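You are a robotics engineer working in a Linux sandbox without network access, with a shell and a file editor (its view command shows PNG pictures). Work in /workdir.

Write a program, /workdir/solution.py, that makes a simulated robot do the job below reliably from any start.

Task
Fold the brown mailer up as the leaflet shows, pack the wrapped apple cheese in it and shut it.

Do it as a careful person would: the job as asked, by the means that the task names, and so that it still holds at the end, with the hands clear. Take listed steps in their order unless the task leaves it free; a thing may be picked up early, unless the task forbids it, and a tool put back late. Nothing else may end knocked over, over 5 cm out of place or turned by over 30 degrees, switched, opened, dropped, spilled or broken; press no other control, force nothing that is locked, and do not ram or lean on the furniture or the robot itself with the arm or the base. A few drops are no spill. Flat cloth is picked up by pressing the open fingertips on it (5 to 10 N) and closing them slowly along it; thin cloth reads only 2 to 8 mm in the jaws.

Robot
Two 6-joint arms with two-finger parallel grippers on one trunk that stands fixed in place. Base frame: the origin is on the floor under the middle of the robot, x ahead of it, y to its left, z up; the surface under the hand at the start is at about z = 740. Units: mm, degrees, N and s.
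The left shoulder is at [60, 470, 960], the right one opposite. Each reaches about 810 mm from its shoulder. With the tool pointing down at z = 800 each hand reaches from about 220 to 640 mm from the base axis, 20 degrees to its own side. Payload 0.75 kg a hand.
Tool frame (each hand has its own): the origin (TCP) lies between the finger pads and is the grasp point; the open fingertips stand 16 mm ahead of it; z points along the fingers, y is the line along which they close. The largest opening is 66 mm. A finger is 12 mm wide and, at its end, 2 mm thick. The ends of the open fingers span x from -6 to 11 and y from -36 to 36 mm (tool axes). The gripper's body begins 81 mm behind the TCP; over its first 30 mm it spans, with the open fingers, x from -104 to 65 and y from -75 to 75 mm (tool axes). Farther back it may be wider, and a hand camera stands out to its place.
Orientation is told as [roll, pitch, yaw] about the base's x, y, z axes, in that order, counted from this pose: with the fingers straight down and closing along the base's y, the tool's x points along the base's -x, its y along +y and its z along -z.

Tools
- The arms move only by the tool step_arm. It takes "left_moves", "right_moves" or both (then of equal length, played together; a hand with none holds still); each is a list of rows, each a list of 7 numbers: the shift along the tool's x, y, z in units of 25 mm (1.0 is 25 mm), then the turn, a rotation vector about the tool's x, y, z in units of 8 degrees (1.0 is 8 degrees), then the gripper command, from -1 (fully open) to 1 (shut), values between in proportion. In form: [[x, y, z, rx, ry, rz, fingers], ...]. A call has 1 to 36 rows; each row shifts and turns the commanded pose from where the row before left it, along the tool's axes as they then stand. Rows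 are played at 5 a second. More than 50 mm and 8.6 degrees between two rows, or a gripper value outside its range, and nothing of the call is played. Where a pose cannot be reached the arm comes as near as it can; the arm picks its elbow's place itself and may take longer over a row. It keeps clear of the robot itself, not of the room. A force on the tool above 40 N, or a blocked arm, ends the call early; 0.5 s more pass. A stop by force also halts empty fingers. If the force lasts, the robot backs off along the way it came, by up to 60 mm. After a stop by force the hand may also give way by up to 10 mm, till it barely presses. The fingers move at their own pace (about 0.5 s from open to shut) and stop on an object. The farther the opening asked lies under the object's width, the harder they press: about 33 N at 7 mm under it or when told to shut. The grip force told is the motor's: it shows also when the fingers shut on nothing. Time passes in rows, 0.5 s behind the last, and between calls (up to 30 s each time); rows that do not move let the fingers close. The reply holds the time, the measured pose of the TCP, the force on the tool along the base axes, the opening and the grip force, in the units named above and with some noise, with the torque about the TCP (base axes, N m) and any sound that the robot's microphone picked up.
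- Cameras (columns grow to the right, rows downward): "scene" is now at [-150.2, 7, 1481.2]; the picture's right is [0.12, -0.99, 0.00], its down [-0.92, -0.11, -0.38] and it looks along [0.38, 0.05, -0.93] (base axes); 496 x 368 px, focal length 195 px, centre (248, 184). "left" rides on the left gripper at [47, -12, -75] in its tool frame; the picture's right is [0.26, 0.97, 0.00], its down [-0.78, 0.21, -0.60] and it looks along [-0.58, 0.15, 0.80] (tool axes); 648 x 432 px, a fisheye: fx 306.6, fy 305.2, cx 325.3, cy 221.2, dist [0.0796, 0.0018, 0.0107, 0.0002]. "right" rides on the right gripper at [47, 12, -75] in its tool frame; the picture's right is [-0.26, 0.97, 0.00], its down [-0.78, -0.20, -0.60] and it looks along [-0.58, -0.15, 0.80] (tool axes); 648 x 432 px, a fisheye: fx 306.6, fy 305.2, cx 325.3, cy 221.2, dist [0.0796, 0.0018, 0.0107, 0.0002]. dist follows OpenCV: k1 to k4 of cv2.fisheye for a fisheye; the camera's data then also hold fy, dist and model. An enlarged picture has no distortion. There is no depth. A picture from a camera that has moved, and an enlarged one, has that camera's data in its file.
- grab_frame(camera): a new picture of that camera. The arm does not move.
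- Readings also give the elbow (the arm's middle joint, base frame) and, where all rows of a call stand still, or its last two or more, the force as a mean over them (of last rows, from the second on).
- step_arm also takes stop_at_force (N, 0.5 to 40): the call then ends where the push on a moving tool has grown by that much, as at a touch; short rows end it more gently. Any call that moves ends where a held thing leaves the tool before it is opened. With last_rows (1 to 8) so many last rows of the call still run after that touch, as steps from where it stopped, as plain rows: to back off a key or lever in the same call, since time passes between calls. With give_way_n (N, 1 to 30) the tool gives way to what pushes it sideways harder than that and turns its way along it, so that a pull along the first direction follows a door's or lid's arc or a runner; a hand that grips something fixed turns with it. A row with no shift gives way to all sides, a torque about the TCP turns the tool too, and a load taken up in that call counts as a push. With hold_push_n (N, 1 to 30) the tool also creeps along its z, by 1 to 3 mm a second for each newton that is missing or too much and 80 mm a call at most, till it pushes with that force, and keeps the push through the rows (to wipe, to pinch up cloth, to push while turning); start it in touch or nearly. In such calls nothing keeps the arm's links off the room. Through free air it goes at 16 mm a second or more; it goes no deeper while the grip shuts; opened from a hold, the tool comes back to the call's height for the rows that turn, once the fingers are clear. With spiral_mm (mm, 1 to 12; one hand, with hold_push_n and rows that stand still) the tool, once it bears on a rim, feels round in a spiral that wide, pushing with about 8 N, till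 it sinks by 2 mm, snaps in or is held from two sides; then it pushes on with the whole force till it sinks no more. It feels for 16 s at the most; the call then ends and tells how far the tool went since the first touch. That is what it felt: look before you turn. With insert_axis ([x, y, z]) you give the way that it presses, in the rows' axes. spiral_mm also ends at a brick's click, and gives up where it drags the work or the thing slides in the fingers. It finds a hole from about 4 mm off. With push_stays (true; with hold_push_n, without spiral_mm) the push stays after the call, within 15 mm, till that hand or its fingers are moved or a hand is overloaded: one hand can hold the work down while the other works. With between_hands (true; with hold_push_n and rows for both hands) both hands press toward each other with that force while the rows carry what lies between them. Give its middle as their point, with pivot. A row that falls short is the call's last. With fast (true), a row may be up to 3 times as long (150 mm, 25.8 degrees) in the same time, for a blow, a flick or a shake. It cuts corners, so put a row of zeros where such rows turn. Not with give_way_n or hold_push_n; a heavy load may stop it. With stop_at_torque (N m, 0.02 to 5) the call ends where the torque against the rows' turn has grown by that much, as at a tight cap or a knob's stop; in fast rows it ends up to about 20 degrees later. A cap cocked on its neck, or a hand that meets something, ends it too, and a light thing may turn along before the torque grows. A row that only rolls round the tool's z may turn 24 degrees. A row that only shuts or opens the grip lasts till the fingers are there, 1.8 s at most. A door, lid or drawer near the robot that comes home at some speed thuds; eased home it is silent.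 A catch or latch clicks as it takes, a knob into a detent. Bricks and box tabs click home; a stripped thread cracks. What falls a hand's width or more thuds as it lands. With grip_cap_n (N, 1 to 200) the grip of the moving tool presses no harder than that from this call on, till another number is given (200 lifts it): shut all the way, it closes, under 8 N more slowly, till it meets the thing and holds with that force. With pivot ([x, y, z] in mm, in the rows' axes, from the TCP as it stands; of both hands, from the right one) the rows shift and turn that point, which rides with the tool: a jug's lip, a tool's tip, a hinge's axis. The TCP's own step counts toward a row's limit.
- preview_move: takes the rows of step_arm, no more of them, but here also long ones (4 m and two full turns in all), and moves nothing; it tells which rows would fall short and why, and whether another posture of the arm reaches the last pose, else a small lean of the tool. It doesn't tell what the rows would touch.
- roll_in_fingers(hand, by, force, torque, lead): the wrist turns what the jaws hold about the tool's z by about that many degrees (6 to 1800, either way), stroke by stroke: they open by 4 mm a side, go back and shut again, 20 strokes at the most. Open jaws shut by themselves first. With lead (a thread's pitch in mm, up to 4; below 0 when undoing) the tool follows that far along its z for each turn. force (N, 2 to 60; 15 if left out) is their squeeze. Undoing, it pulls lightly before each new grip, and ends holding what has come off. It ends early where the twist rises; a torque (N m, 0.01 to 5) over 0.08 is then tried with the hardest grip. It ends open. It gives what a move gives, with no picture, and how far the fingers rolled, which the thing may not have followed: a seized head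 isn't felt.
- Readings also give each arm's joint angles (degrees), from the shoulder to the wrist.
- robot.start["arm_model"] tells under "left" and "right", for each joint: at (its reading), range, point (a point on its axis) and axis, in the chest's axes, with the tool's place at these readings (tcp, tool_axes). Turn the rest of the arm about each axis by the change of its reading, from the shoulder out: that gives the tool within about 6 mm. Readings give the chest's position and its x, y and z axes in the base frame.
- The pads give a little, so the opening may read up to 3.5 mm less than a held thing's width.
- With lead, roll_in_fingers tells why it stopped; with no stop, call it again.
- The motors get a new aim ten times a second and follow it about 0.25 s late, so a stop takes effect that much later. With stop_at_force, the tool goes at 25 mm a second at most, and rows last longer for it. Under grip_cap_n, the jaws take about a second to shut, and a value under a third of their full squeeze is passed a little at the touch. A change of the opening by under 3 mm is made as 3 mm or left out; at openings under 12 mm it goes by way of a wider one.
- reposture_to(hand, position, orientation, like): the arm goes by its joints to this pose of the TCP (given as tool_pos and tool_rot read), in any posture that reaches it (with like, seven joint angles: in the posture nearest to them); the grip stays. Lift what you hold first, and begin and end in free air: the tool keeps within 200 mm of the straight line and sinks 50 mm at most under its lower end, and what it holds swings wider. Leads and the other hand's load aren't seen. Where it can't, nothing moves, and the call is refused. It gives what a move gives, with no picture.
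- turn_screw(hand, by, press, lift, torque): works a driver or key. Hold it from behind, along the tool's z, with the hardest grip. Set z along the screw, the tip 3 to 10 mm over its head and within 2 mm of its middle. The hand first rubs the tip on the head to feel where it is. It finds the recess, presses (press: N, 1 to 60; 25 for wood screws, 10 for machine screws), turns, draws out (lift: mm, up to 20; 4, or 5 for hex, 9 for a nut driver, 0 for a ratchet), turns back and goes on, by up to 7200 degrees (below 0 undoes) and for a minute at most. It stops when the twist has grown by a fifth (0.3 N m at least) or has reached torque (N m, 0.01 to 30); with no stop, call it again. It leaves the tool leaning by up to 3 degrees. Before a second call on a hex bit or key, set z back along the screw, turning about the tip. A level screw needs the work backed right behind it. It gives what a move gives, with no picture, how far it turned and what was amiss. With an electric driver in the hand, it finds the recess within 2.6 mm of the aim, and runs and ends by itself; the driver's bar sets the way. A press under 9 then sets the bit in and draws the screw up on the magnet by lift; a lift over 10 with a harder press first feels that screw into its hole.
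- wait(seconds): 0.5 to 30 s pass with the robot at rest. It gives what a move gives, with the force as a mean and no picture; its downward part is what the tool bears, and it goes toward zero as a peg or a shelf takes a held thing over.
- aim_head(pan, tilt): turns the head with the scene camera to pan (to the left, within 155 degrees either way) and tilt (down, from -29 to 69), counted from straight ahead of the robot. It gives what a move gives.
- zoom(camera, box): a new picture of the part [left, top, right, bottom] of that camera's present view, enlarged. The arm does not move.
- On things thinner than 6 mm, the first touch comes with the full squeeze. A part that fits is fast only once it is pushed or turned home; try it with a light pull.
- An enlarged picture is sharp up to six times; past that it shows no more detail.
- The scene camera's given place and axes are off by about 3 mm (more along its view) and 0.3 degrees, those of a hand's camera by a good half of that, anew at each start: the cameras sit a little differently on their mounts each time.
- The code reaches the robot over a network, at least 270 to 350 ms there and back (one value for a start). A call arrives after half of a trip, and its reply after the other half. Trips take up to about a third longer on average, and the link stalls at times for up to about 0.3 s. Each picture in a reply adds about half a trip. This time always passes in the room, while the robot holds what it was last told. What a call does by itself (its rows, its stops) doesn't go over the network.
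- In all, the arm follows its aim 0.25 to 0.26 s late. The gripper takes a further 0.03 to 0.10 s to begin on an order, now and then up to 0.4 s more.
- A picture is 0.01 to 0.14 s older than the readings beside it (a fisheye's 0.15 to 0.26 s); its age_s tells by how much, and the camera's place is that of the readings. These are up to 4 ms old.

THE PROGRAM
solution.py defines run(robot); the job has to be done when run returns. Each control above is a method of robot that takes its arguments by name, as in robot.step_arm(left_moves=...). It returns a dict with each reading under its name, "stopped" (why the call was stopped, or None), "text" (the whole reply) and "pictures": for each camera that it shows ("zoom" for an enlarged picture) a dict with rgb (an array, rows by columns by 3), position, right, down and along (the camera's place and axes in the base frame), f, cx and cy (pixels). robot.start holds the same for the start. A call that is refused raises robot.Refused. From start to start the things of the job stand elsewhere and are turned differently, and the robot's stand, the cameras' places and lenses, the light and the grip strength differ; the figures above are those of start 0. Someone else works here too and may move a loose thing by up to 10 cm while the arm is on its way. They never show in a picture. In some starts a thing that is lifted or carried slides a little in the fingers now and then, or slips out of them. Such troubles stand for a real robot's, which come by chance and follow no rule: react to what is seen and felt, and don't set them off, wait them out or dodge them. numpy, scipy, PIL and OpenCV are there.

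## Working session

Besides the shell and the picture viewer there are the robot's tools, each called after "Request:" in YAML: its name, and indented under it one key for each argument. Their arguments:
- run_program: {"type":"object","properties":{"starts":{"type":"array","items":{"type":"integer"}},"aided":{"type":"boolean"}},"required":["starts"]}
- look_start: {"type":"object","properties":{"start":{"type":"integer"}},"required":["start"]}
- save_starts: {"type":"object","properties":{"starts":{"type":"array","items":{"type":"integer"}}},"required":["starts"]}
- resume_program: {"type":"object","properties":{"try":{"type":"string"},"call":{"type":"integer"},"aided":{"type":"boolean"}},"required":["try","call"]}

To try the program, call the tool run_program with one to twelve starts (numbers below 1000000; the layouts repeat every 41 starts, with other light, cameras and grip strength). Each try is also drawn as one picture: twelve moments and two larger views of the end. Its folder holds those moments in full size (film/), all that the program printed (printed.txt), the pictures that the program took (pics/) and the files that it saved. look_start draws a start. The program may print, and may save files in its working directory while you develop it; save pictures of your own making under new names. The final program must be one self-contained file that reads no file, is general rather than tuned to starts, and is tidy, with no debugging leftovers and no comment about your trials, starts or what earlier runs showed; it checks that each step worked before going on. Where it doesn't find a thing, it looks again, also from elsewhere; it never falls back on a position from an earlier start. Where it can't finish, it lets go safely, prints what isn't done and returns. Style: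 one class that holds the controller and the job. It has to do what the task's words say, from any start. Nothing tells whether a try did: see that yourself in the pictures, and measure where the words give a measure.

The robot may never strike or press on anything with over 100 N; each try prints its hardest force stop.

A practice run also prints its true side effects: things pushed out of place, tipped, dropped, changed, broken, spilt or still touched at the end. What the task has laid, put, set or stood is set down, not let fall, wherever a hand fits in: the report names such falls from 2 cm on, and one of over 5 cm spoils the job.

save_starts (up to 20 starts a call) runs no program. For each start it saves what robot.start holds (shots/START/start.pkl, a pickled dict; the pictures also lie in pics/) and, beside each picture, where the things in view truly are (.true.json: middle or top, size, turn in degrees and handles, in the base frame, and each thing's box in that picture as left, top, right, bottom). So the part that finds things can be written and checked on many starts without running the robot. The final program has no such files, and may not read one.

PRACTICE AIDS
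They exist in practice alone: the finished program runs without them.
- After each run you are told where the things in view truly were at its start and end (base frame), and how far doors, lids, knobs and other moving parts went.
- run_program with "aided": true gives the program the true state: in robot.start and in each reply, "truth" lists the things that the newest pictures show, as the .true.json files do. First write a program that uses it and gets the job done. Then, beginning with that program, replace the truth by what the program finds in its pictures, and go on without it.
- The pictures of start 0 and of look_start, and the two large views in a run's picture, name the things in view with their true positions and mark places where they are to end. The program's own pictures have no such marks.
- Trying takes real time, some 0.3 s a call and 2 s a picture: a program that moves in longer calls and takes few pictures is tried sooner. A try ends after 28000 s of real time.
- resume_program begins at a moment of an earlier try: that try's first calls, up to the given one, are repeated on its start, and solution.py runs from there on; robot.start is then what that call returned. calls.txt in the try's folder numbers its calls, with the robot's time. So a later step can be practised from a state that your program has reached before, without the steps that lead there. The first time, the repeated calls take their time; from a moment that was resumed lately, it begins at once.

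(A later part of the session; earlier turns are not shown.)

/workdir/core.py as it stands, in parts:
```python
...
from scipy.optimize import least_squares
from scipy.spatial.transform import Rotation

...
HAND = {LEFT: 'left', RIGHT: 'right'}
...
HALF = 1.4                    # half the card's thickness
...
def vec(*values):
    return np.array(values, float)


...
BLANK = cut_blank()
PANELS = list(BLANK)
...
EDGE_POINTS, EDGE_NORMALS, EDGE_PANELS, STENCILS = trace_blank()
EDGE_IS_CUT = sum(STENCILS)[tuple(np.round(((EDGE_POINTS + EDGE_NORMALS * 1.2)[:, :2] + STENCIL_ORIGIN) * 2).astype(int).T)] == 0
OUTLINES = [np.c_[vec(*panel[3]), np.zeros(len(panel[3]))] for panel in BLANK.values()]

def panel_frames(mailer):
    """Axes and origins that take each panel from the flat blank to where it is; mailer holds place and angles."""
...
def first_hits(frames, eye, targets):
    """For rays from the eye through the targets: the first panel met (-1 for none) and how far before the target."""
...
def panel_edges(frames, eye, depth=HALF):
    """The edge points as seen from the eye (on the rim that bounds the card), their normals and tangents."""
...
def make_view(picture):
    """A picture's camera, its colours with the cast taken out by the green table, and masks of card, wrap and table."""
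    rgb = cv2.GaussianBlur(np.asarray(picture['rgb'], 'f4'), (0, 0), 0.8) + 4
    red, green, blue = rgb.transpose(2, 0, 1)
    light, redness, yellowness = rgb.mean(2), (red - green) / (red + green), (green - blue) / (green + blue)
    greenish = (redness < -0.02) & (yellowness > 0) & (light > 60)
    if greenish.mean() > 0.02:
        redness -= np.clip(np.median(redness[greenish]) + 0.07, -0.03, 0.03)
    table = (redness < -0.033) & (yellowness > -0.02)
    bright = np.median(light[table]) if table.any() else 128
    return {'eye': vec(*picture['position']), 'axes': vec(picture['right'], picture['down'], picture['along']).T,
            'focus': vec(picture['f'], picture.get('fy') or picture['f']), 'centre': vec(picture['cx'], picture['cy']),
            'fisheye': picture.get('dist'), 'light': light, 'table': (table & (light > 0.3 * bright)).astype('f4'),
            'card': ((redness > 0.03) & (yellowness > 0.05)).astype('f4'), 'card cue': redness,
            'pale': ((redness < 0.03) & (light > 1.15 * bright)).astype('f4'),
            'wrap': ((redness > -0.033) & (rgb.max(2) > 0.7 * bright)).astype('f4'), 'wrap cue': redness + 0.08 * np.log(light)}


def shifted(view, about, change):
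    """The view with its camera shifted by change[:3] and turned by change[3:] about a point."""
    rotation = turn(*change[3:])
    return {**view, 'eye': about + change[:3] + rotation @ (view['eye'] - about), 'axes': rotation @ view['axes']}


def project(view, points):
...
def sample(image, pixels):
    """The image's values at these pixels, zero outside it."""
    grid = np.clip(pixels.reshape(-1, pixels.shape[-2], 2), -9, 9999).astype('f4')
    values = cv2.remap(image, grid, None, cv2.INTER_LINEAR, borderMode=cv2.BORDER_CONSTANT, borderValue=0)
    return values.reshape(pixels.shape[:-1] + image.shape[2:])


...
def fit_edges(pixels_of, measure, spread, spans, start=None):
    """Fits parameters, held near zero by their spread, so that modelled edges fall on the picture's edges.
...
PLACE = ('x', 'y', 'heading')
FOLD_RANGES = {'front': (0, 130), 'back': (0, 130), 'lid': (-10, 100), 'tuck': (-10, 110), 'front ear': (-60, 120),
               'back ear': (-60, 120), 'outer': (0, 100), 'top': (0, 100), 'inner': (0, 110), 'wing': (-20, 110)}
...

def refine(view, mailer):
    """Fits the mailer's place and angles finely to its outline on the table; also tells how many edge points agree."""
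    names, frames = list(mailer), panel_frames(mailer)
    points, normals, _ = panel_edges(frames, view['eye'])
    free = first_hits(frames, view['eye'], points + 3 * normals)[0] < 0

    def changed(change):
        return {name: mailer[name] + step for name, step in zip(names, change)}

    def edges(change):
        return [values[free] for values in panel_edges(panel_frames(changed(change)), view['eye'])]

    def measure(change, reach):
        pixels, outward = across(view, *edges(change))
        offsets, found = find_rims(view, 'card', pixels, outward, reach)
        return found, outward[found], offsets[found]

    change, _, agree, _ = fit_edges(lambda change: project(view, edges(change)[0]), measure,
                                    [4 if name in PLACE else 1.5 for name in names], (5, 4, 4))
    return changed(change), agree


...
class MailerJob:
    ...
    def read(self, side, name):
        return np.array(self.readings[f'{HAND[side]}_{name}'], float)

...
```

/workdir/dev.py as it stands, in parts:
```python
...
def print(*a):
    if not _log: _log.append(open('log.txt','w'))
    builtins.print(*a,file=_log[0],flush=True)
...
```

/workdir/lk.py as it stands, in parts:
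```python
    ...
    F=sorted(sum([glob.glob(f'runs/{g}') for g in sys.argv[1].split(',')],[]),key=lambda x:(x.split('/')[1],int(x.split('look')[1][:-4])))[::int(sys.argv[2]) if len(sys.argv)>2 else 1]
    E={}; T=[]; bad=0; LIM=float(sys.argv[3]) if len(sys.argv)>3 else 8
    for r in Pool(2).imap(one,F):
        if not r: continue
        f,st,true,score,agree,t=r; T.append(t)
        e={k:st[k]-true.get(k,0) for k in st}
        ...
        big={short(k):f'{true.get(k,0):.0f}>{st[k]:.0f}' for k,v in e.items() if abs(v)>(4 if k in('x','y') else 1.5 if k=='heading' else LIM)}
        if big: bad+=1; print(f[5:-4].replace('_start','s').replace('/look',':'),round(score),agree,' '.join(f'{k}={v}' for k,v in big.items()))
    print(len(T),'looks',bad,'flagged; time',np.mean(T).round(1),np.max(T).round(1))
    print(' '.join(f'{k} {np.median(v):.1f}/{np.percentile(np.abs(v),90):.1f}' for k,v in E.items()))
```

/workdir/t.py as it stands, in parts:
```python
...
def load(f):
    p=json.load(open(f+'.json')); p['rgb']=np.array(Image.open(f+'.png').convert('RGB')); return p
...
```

View /workdir/pics/a.png

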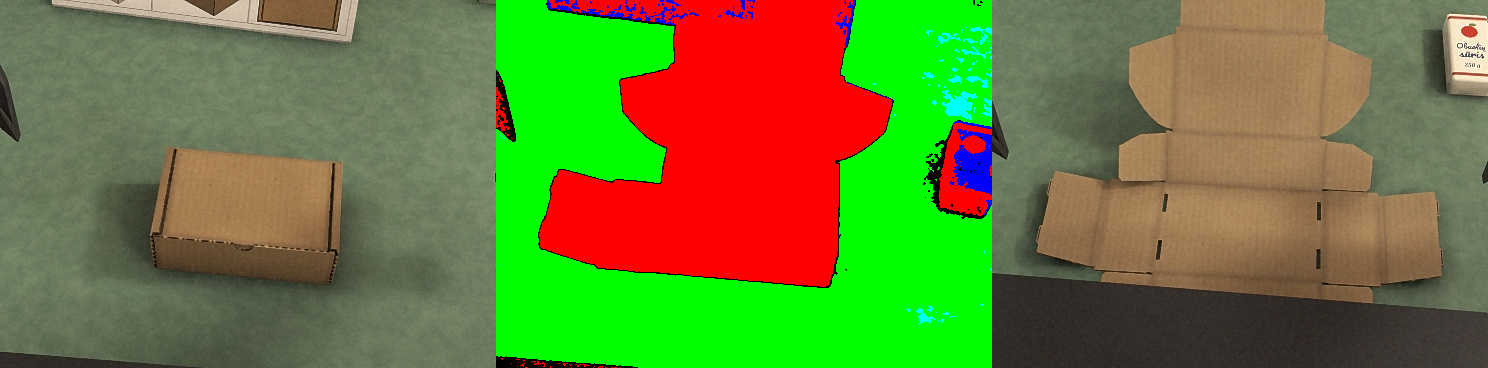

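```bash
cd /workdir && python3 - <<'E'
s=open('core.py').read()
def rep(a,b):
    global s
    assert s.count(a)==1,(s.count(a),a); s=s.replace(a,b)
def between(a,b,new):
    global s
    i=s.index(a); j=s.index(b,i); s=s[:i]+new+s[j:]
rep("""            'pale': ((redness < 0.03) & (light > 1.15 * bright)).astype('f4'),
""","""            'brown': redness + yellowness, 'lit': light > 0.6 * bright,
""")
between("FOLD_RANGES = ","def refine(",'''FOLD_RANGES = {'front': (0, 130), 'back': (0, 130), 'lid': (-4, 96), 'tuck': (-4, 100), 'front ear': (-60, 110),
               'back ear': (-60, 110), 'outer': (0, 96), 'top': (0, 96), 'inner': (0, 104), 'wing': (-10, 100)}
FOLDS = {name: FOLD_RANGES[name.removeprefix('left ').removeprefix('right ')] for name in PANELS[1:]}
USUAL_FOLDS = [dict(zip(names, angles)) for names, stages in (
    (('back', 'lid', 'tuck', 'left wing', 'right wing'),
     ((0, 0, 0, 0, 0), (41, 0, 0, 0, 0), (85, 0, 0, 0, 0), (88, 12, 0, 45, 45), (89, 32, 0, 86, 86), (90, 37, 48, 87, 87),
      (90, 55, 60, 87, 87), (91, 78, 43, 88, 88), (91, 91, 89, 89, 89))),
    (('front', 'left front ear', 'right front ear'), ((0, 0, 0), (20, 0, 0), (75, -10, -10), (90, -25, -30))),
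    *((('front', f'{hand} front ear', f'{hand} back ear'), ((85, 86, 90),)) for hand in HAND.values()),
    *(((f'{hand} outer', f'{hand} top', f'{hand} inner'),
       ((0, 0, 0), (0, 0, 19), (44, 0, 20), (32, 55, 18), (51, 53, 62), (90, 81, 99))) for hand in HAND.values()))
    for angles in stages]
AREA_WEIGHT, PRIOR_WEIGHT = 0.08, 3


def make_judge(view):
    """A function that tells how well a state of the mailer explains a picture, by its area and by its cut edges."""
    brown = view['brown'] / np.median(view['brown'][view['card'] > 0])
    area = view['card'] * (brown > 0.65) - np.maximum(view['table'], view['lit'] & (brown < 0.5))
    slopes = np.stack([np.stack(np.gradient(image)[::-1], -1) for image in (np.log(view['light']), 2.5 * view['card cue'])])
    products = cv2.GaussianBlur(np.einsum('kijm,kijn->ijmn', slopes, slopes).reshape(*area.shape, 4), (0, 0), 1.1)
    products /= max(0.03 ** 2, 7 * np.median(products[..., 0][area > 0]))

    def judge(mailer, with_edges=True):
        frames, covered = panel_frames(mailer), np.zeros(area.shape, np.uint8)
        for outline, axes, origin in zip(OUTLINES, *frames):
            for face in (HALF, -HALF):
                corners = project(view, (outline + (0, 0, face)) @ axes.T + origin)
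                cv2.fillPoly(covered, [np.round(corners * 16).astype('i4')], 1, shift=4)
        score = cv2.mean(area, covered)[0] * cv2.countNonZero(covered) * AREA_WEIGHT
        if with_edges:
            points, _, tangents = (values[EDGE_IS_CUT] for values in panel_edges(frames, view['eye'], 0))
            pixels = project(view, points)
            seen = (first_hits(frames, view['eye'], points)[1] < 4) & (sample(abs(area), pixels) > 0)
            pixels, along = pixels[seen], project(view, points[seen] + tangents[seen]) - pixels[seen]
            length = np.linalg.norm(along, axis=1) + 1e-6
            outward = along[:, ::-1] * (1, -1) / length[:, None]
            contrast = np.einsum('nm,nmk,nk->n', outward, sample(products, pixels).reshape(-1, 2, 2), outward)
            crowd = np.maximum(np.exp(-cdist(pixels, pixels, 'sqeuclidean') / 14) @ length / 1.35, 1)
            score += length / crowd @ np.clip(np.log(contrast + 1e-6), -2.5, 2)
        return score

    return judge


def recognise(view, before):
    """The state of the mailer that best explains a picture; what is hidden stays as it was before."""
    judge, before = make_judge(view), {**dict.fromkeys(FOLDS, 0.0), **before}
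    state = dict(before)

    def merit(option, with_edges):
        if any(not low - 1 < option[name] < high + 1 and option[name] != before[name] for name, (low, high) in FOLDS.items()):
            return -np.inf
        return judge(option, with_edges) - PRIOR_WEIGHT * sum(min(abs(option[name] - before[name]) / 10, 2) for name in FOLDS)

    def improve(changes, with_edges=True):
        options = [state] + [{**state, **change} for change in changes]
        best = np.argmax([merit(option, with_edges) for option in options])
        state.update(options[best])
        return best > 0

    def improve_place(steps, with_edges):
        for step in steps:
            while improve([{name: state[name] + sign * step * unit} for name, unit in zip(PLACE, (1, 1, 0.4))
                           for sign in (1, -1)], with_edges):
                pass

    for _ in range(2):
        while improve(USUAL_FOLDS, False):
            pass
        improve_place((24, 8, 3), False)
    for step in (6, 4):
        improve_place((3, 1), True)
        while improve(USUAL_FOLDS):
            pass
        for name, (low, high) in FOLDS.items():
            improve([{name: angle} for angle in np.arange(low, high, step)])
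        for name in reversed(FOLDS):
            parent = BLANK[name][0]
            while improve([{name: state[name] + sign * 1.5} for sign in (1, -1)] + [
                    {parent: state[parent] + sign * 1.5, name: state[name] - sign * ratio}
                    for sign in (1, -1) for ratio in (1.5, 3) if parent != 'base']):
                pass
    return state, judge(state)


''')
rep("from scipy.spatial.transform","from scipy.spatial.distance import cdist\nfrom scipy.spatial.transform")
open('core.py','w').write(s)
E
export OMP_NUM_THREADS=1 OPENBLAS_NUM_THREADS=1; python3 lk.py '062_*/look*'
```

```text
062s0:129 5986 248 f=0>48
062s0:146 6018 249 f=0>49
062s0:162 6032 254 f=0>48
062s0:188 6885 217 f=0>48
062s0:265 5871 345 b=93>85 lid=1>13
062s0:367 4695 322 f=85>58 LW=0>79
062s0:411 3475 262 Rin=99>20
062s0:430 4391 297 Ltop=76>87 Lin=103>92
062s0:470 1786 256 f=88>100
062s0:504 2055 316 lid=91>53 tuck=89>52 Lin=99>9 Rin=98>5
062s12:124 5983 252 f=0>46
062s12:140 6013 251 f=0>47
062s12:157 6084 259 f=0>47
062s12:183 6992 216 f=0>47
062s12:309 5786 333 lid=2>11
062s12:321 5219 304 b=76>88 lid=33>17 RW=6>-3
062s12:341 2581 134 f=66>82 tuck=2>13 LfE=-10>106 LbE=-20>16 Lout=-0>21 RfE=-10>28 RbE=-13>11 Rout=0>35 Rin=17>-1 x=479>443
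062s12:361 3922 341 b=100>90 lid=51>66 tuck=2>68 LW=1>86 RW=41>100
062s12:383 3343 135 f=22>58 b=133>90 lid=47>38 LbE=-45>3 Lout=0>25 Lin=18>10 RfE=-2>23 RbE=-45>6 Rout=0>40 x=439>394 y=34>9
062s12:402 4237 302 b=132>109 lid=49>36 tuck=-1>58
062s12:421 3416 107 f=22>54 b=133>90 lid=47>38 LbE=-45>12 Lout=0>21 LW=12>20 RfE=-2>21 RbE=-45>8 Rout=0>38 x=444>405 y=39>24
062s12:437 4214 305 b=131>110 lid=52>39 tuck=-1>42
062s29:366 6023 349 lid=2>10 LW=1>10 RW=0>8
062s29:412 5228 236 f=61>70 RbE=-0>-8 x=367>375
56 looks 24 flagged; time 4.0 4.8
f 0.3/47.4 b 0.1/9.3 lid -0.2/10.6 tuck -0.0/4.3 fE 0.0/4.9 bE 0.2/4.2 out 0.5/1.4 top -0.1/2.2 in -0.4/4.5 W -0.1/6.1 x -0.6/1.3 y 0.1/0.9 heading 0.0/0.5
```

```bash
cd /workdir && python3 - <<'E'
s=open('core.py').read()
def rep(a,b):
    global s
    assert s.count(a)==1,(s.count(a),a); s=s.replace(a,b)
rep("AREA_WEIGHT, PRIOR_WEIGHT = 0.08, 3","AREA_WEIGHT, PRIOR_WEIGHT = 0.08, 7")
rep("""    slopes = np.stack([np.stack(np.gradient""","""    clear = cv2.erode(cv2.dilate(abs(area), np.ones((7, 7))), np.ones((15, 15)))
    slopes = np.stack([np.stack(np.gradient""")
rep("""(values[EDGE_IS_CUT] for values in panel_edges(frames, view['eye'], 0))""","""(values[sharp] for values in panel_edges(frames, view['eye'], 0))""")
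rep("""        if with_edges:
            points""","""        if with_edges:
            sharp = EDGE_IS_CUT | EDGE_IS_HINGE & (vec(*(mailer.get(name, 0) for name in PANELS))[EDGE_PANELS] > 60)
            points""")
rep("(sample(abs(area), pixels) > 0)","(sample(clear, pixels) > 0.5)")
rep("""OUTLINES = [""","""EDGE_IS_HINGE = np.array([not np.cross(point - BLANK[PANELS[index]][1], BLANK[PANELS[index]][2]).any()
                          for point, index in zip(EDGE_POINTS, EDGE_PANELS)])
OUTLINES = [""")
rep("""            while improve([{name: state[name] + sign * 1.5} for sign in (1, -1)] + [
                    {parent: state[parent] + sign * 1.5, name: state[name] - sign * ratio}
                    for sign in (1, -1) for ratio in (1.5, 3) if parent != 'base']):""","""            while improve([{name: state[name] + change} for change in (1.5, -1.5)] + [
                    {parent: state[parent] + change, name: state[name] - change * ratio}
                    for change in (1.5, -1.5, step, -step) for ratio in (1, 1.5, 2.5) if parent != 'base']):""")
rep("""    change, _, agree, _ = fit_edges(lambda change: project(view, edges(change)[0]), measure,
                                    [4 if name in PLACE else 1.5 for name in names], (5, 4, 4))
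    return changed(change), agree""","""    change, _, agree, _ = fit_edges(lambda change: project(view, edges(change)[0]), measure,
                                    [4 if name in PLACE else 1.5 for name in names], (5, 4, 4))
    return changed(change), agree / free.sum()""")
open('core.py','w').write(s)
E
sed -i 's/round(score),agree,/round(score),round(agree,2),/; s/T.append(t)/T.append(t); A.append(agree)/; s/E={}; T=\[\]/E={}; A=[]; T=[]/; s/np.max(T).round(1))/np.max(T).round(1),np.percentile(A,[0,5,10,25,50]).round(2))/' lk.py
export OMP_NUM_THREADS=1 OPENBLAS_NUM_THREADS=1; python3 -c "import core; print(core.EDGE_IS_HINGE.sum(),core.EDGE_IS_CUT.sum(),len(core.EDGE_POINTS))"; python3 lk.py '062_*/look*'
```

```text
373 423 1164
062s12:140 5931 0.74 Lin=16>7
062s12:341 1976 0.19 f=66>129 b=80>89 lid=44>32 LfE=-10>60 LbE=-20>-12 Lout=-0>41 Lin=18>0 LW=-1>-10 RfE=-10>36 Rout=0>42 RW=4>-11 x=479>422
062s12:361 3972 0.9 b=100>89 lid=51>90 tuck=2>98 LW=1>84 RW=41>80
062s12:383 3324 0.23 f=22>45 b=133>83 lid=47>59 tuck=-1>55 LbE=-45>20 Lout=0>9 LW=1>83 RfE=-2>30 RbE=-45>9 Rout=0>41 Rin=18>5 RW=16>99 x=439>405 y=34>22 heading=2>-4
062s12:402 4239 0.96 b=132>109 lid=49>36 tuck=-1>53
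062s12:421 3331 0.47 f=22>90 b=133>88 lid=47>38 LbE=-45>-12 Lout=0>23 LW=12>-11 RfE=-2>13 RbE=-45>6 Rout=0>40 x=444>401 y=39>13
062s12:437 4307 0.97 b=131>110
062s29:412 5301 0.65 f=61>70 RbE=-0>-9 x=367>375
56 looks 8 flagged; time 4.7 6.6 [0.19 0.59 0.65 0.73 0.8 ]
f 0.2/3.3 b 0.1/8.7 lid -0.1/4.3 tuck -0.0/4.3 fE 0.1/2.7 bE 0.1/1.8 out 0.5/1.3 top -0.1/1.7 in -0.2/3.2 W -0.1/4.0 x -0.5/1.1 y 0.2/0.8 heading 0.0/0.5
```

```bash
cd /workdir && export OMP_NUM_THREADS=1 OPENBLAS_NUM_THREADS=1; python3 lk.py '05*/look*,060*/look*,04*/look*' 2>&1 | cut -c1-170 | tail -32; cat > s3.py <<'E'
import sys,pickle
from core import *
from PIL import Image
ims=[]
for a in sys.argv[1:]:
    r,n=a.split(':'); pic,err,prev,true=pickle.load(open(f"runs/{r.replace('s','_start')}/look{n}.pkl",'rb'))[:4]; v=shifted(make_view(pic),*err)
    st,sc=recognise(v,prev); st,ag=refine(v,st); J=make_judge(v); print(a,round(sc),round(J(st)),round(J(refine(v,true)[0])),ag)
    im=cv2.resize(np.array(pic['rgb']),None,fx=1.5,fy=1.5,interpolation=cv2.INTER_CUBIC); fr=panel_frames(st); p=panel_edges(fr,v['eye'],0)[0]; p=p[first_hits(fr,v['eye'],p)[1]<4]
    for x,y in (project(v,p)+.5)*1.5-.5: cv2.circle(im,(int(round(x)),int(round(y))),1,(0,0,255),-1)
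    ims.append(im)
Image.fromarray(np.hstack(ims)).save('pics/a.png')
E
python3 s3.py 062s12:140
```

```text
041s39:346 5836 0.78 Rtop=47>12 Rin=27>60
042s39:333 3610 0.5 LfE=82>56
042s39:354 4569 0.68 LW=1>92
043s39:361 4430 0.66 LfE=82>57 LW=1>100
045s39:299 4524 0.7 LfE=84>76 LW=0>100
045s39:308 4551 0.6 LfE=84>66 LW=0>92
045s39:323 3705 0.47 RbE=90>100 RW=3>100
045s39:343 4372 0.62 LfE=84>62 LW=0>100 Rtop=59>47 Rin=45>60
046s39:301 4694 0.61 LW=0>98
046s39:313 3628 0.48 RW=0>100
047s39:313 4572 0.62 LW=0>100
048s39:334 5451 0.74 Rtop=72>91 Rin=102>88
049s39:354 5868 0.82 RbE=86>96
051s39:313 4427 0.67 LfE=84>74 LW=0>92
051s39:335 5392 0.82 Rtop=81>72
051s39:361 3383 0.61 RW=0>98
052s39:433 2538 0.73 tuck=40>12 RW=51>89
052s39:446 2301 0.81 lid=52>92 tuck=66>100 Ltop=95>85 Lin=84>94 LW=-5>86 Rtop=95>13 Rin=85>94 RW=-5>65
053s39:420 2273 0.81 RW=86>99
054s39:431 2092 0.9 tuck=48>-1
054s39:449 2134 0.96 f=91>120 lid=71>80 tuck=39>-0
060s0:143 5929 0.74 Rin=16>7
060s0:197 4926 0.27 f=0>116 b=31>41 Lout=0>42 LW=0>51 RfE=0>10 Rout=-0>48 Rin=17>2 RW=0>56 x=382>319
060s12:188 4854 0.28 f=0>117 b=31>60 lid=-0>26 Lout=-0>47 Lin=20>5 LW=0>57 RfE=0>11 Rout=-0>44 RW=0>60 x=382>319
060s29:143 6133 0.76 Rtop=-1>7 Rin=16>3 y=37>32
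060s29:160 6166 0.75 y=37>32
060s29:185 6889 0.65 y=40>36
060s29:200 4964 0.36 f=0>113 b=31>83 LfE=0>9 LbE=21>-19 Lout=-0>50 Lin=17>0 LW=0>48 RbE=0>-16 Rout=-0>47 Rin=17>1 RW=0>48 x=380>320
060s29:214 7523 0.8 y=10>6
060s29:252 7252 0.9 y=16>11
63 looks 35 flagged; time 4.3 6.2 [0.27 0.47 0.5  0.65 0.76]
f 0.0/2.1 b 0.3/2.2 lid 0.6/4.0 tuck -0.0/3.8 fE 0.0/8.0 bE 0.0/2.0 out 0.3/1.4 top -0.1/5.6 in -0.1/6.3 W 0.0/90.8 x -0.9/1.7 y 0.5/3.9 heading -0.2/0.6
062s12:140 5931 5924 5926 0.7432835820895523
```

View /workdir/pics/a.png

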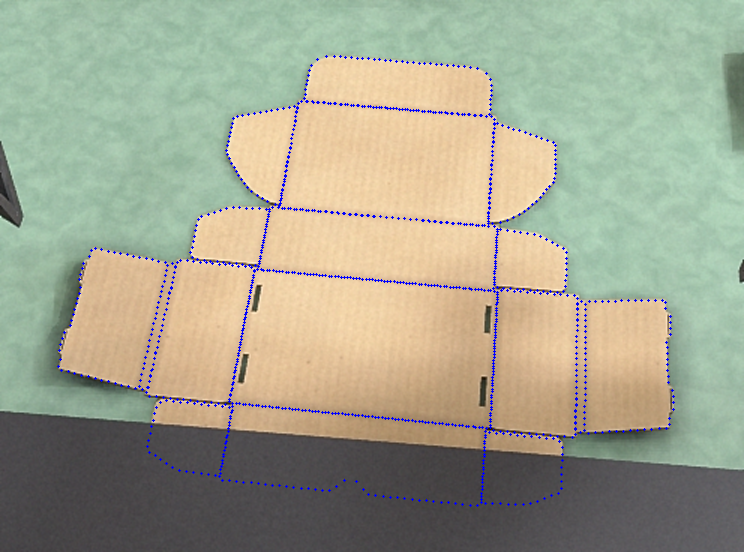

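```bash
cd /workdir && python3 s3.py 054s39:431 054s39:449
```

```text
054s39:431 2092 2072 2063 0.9026217228464419
054s39:449 2134 2120 2123 0.9645390070921985
```

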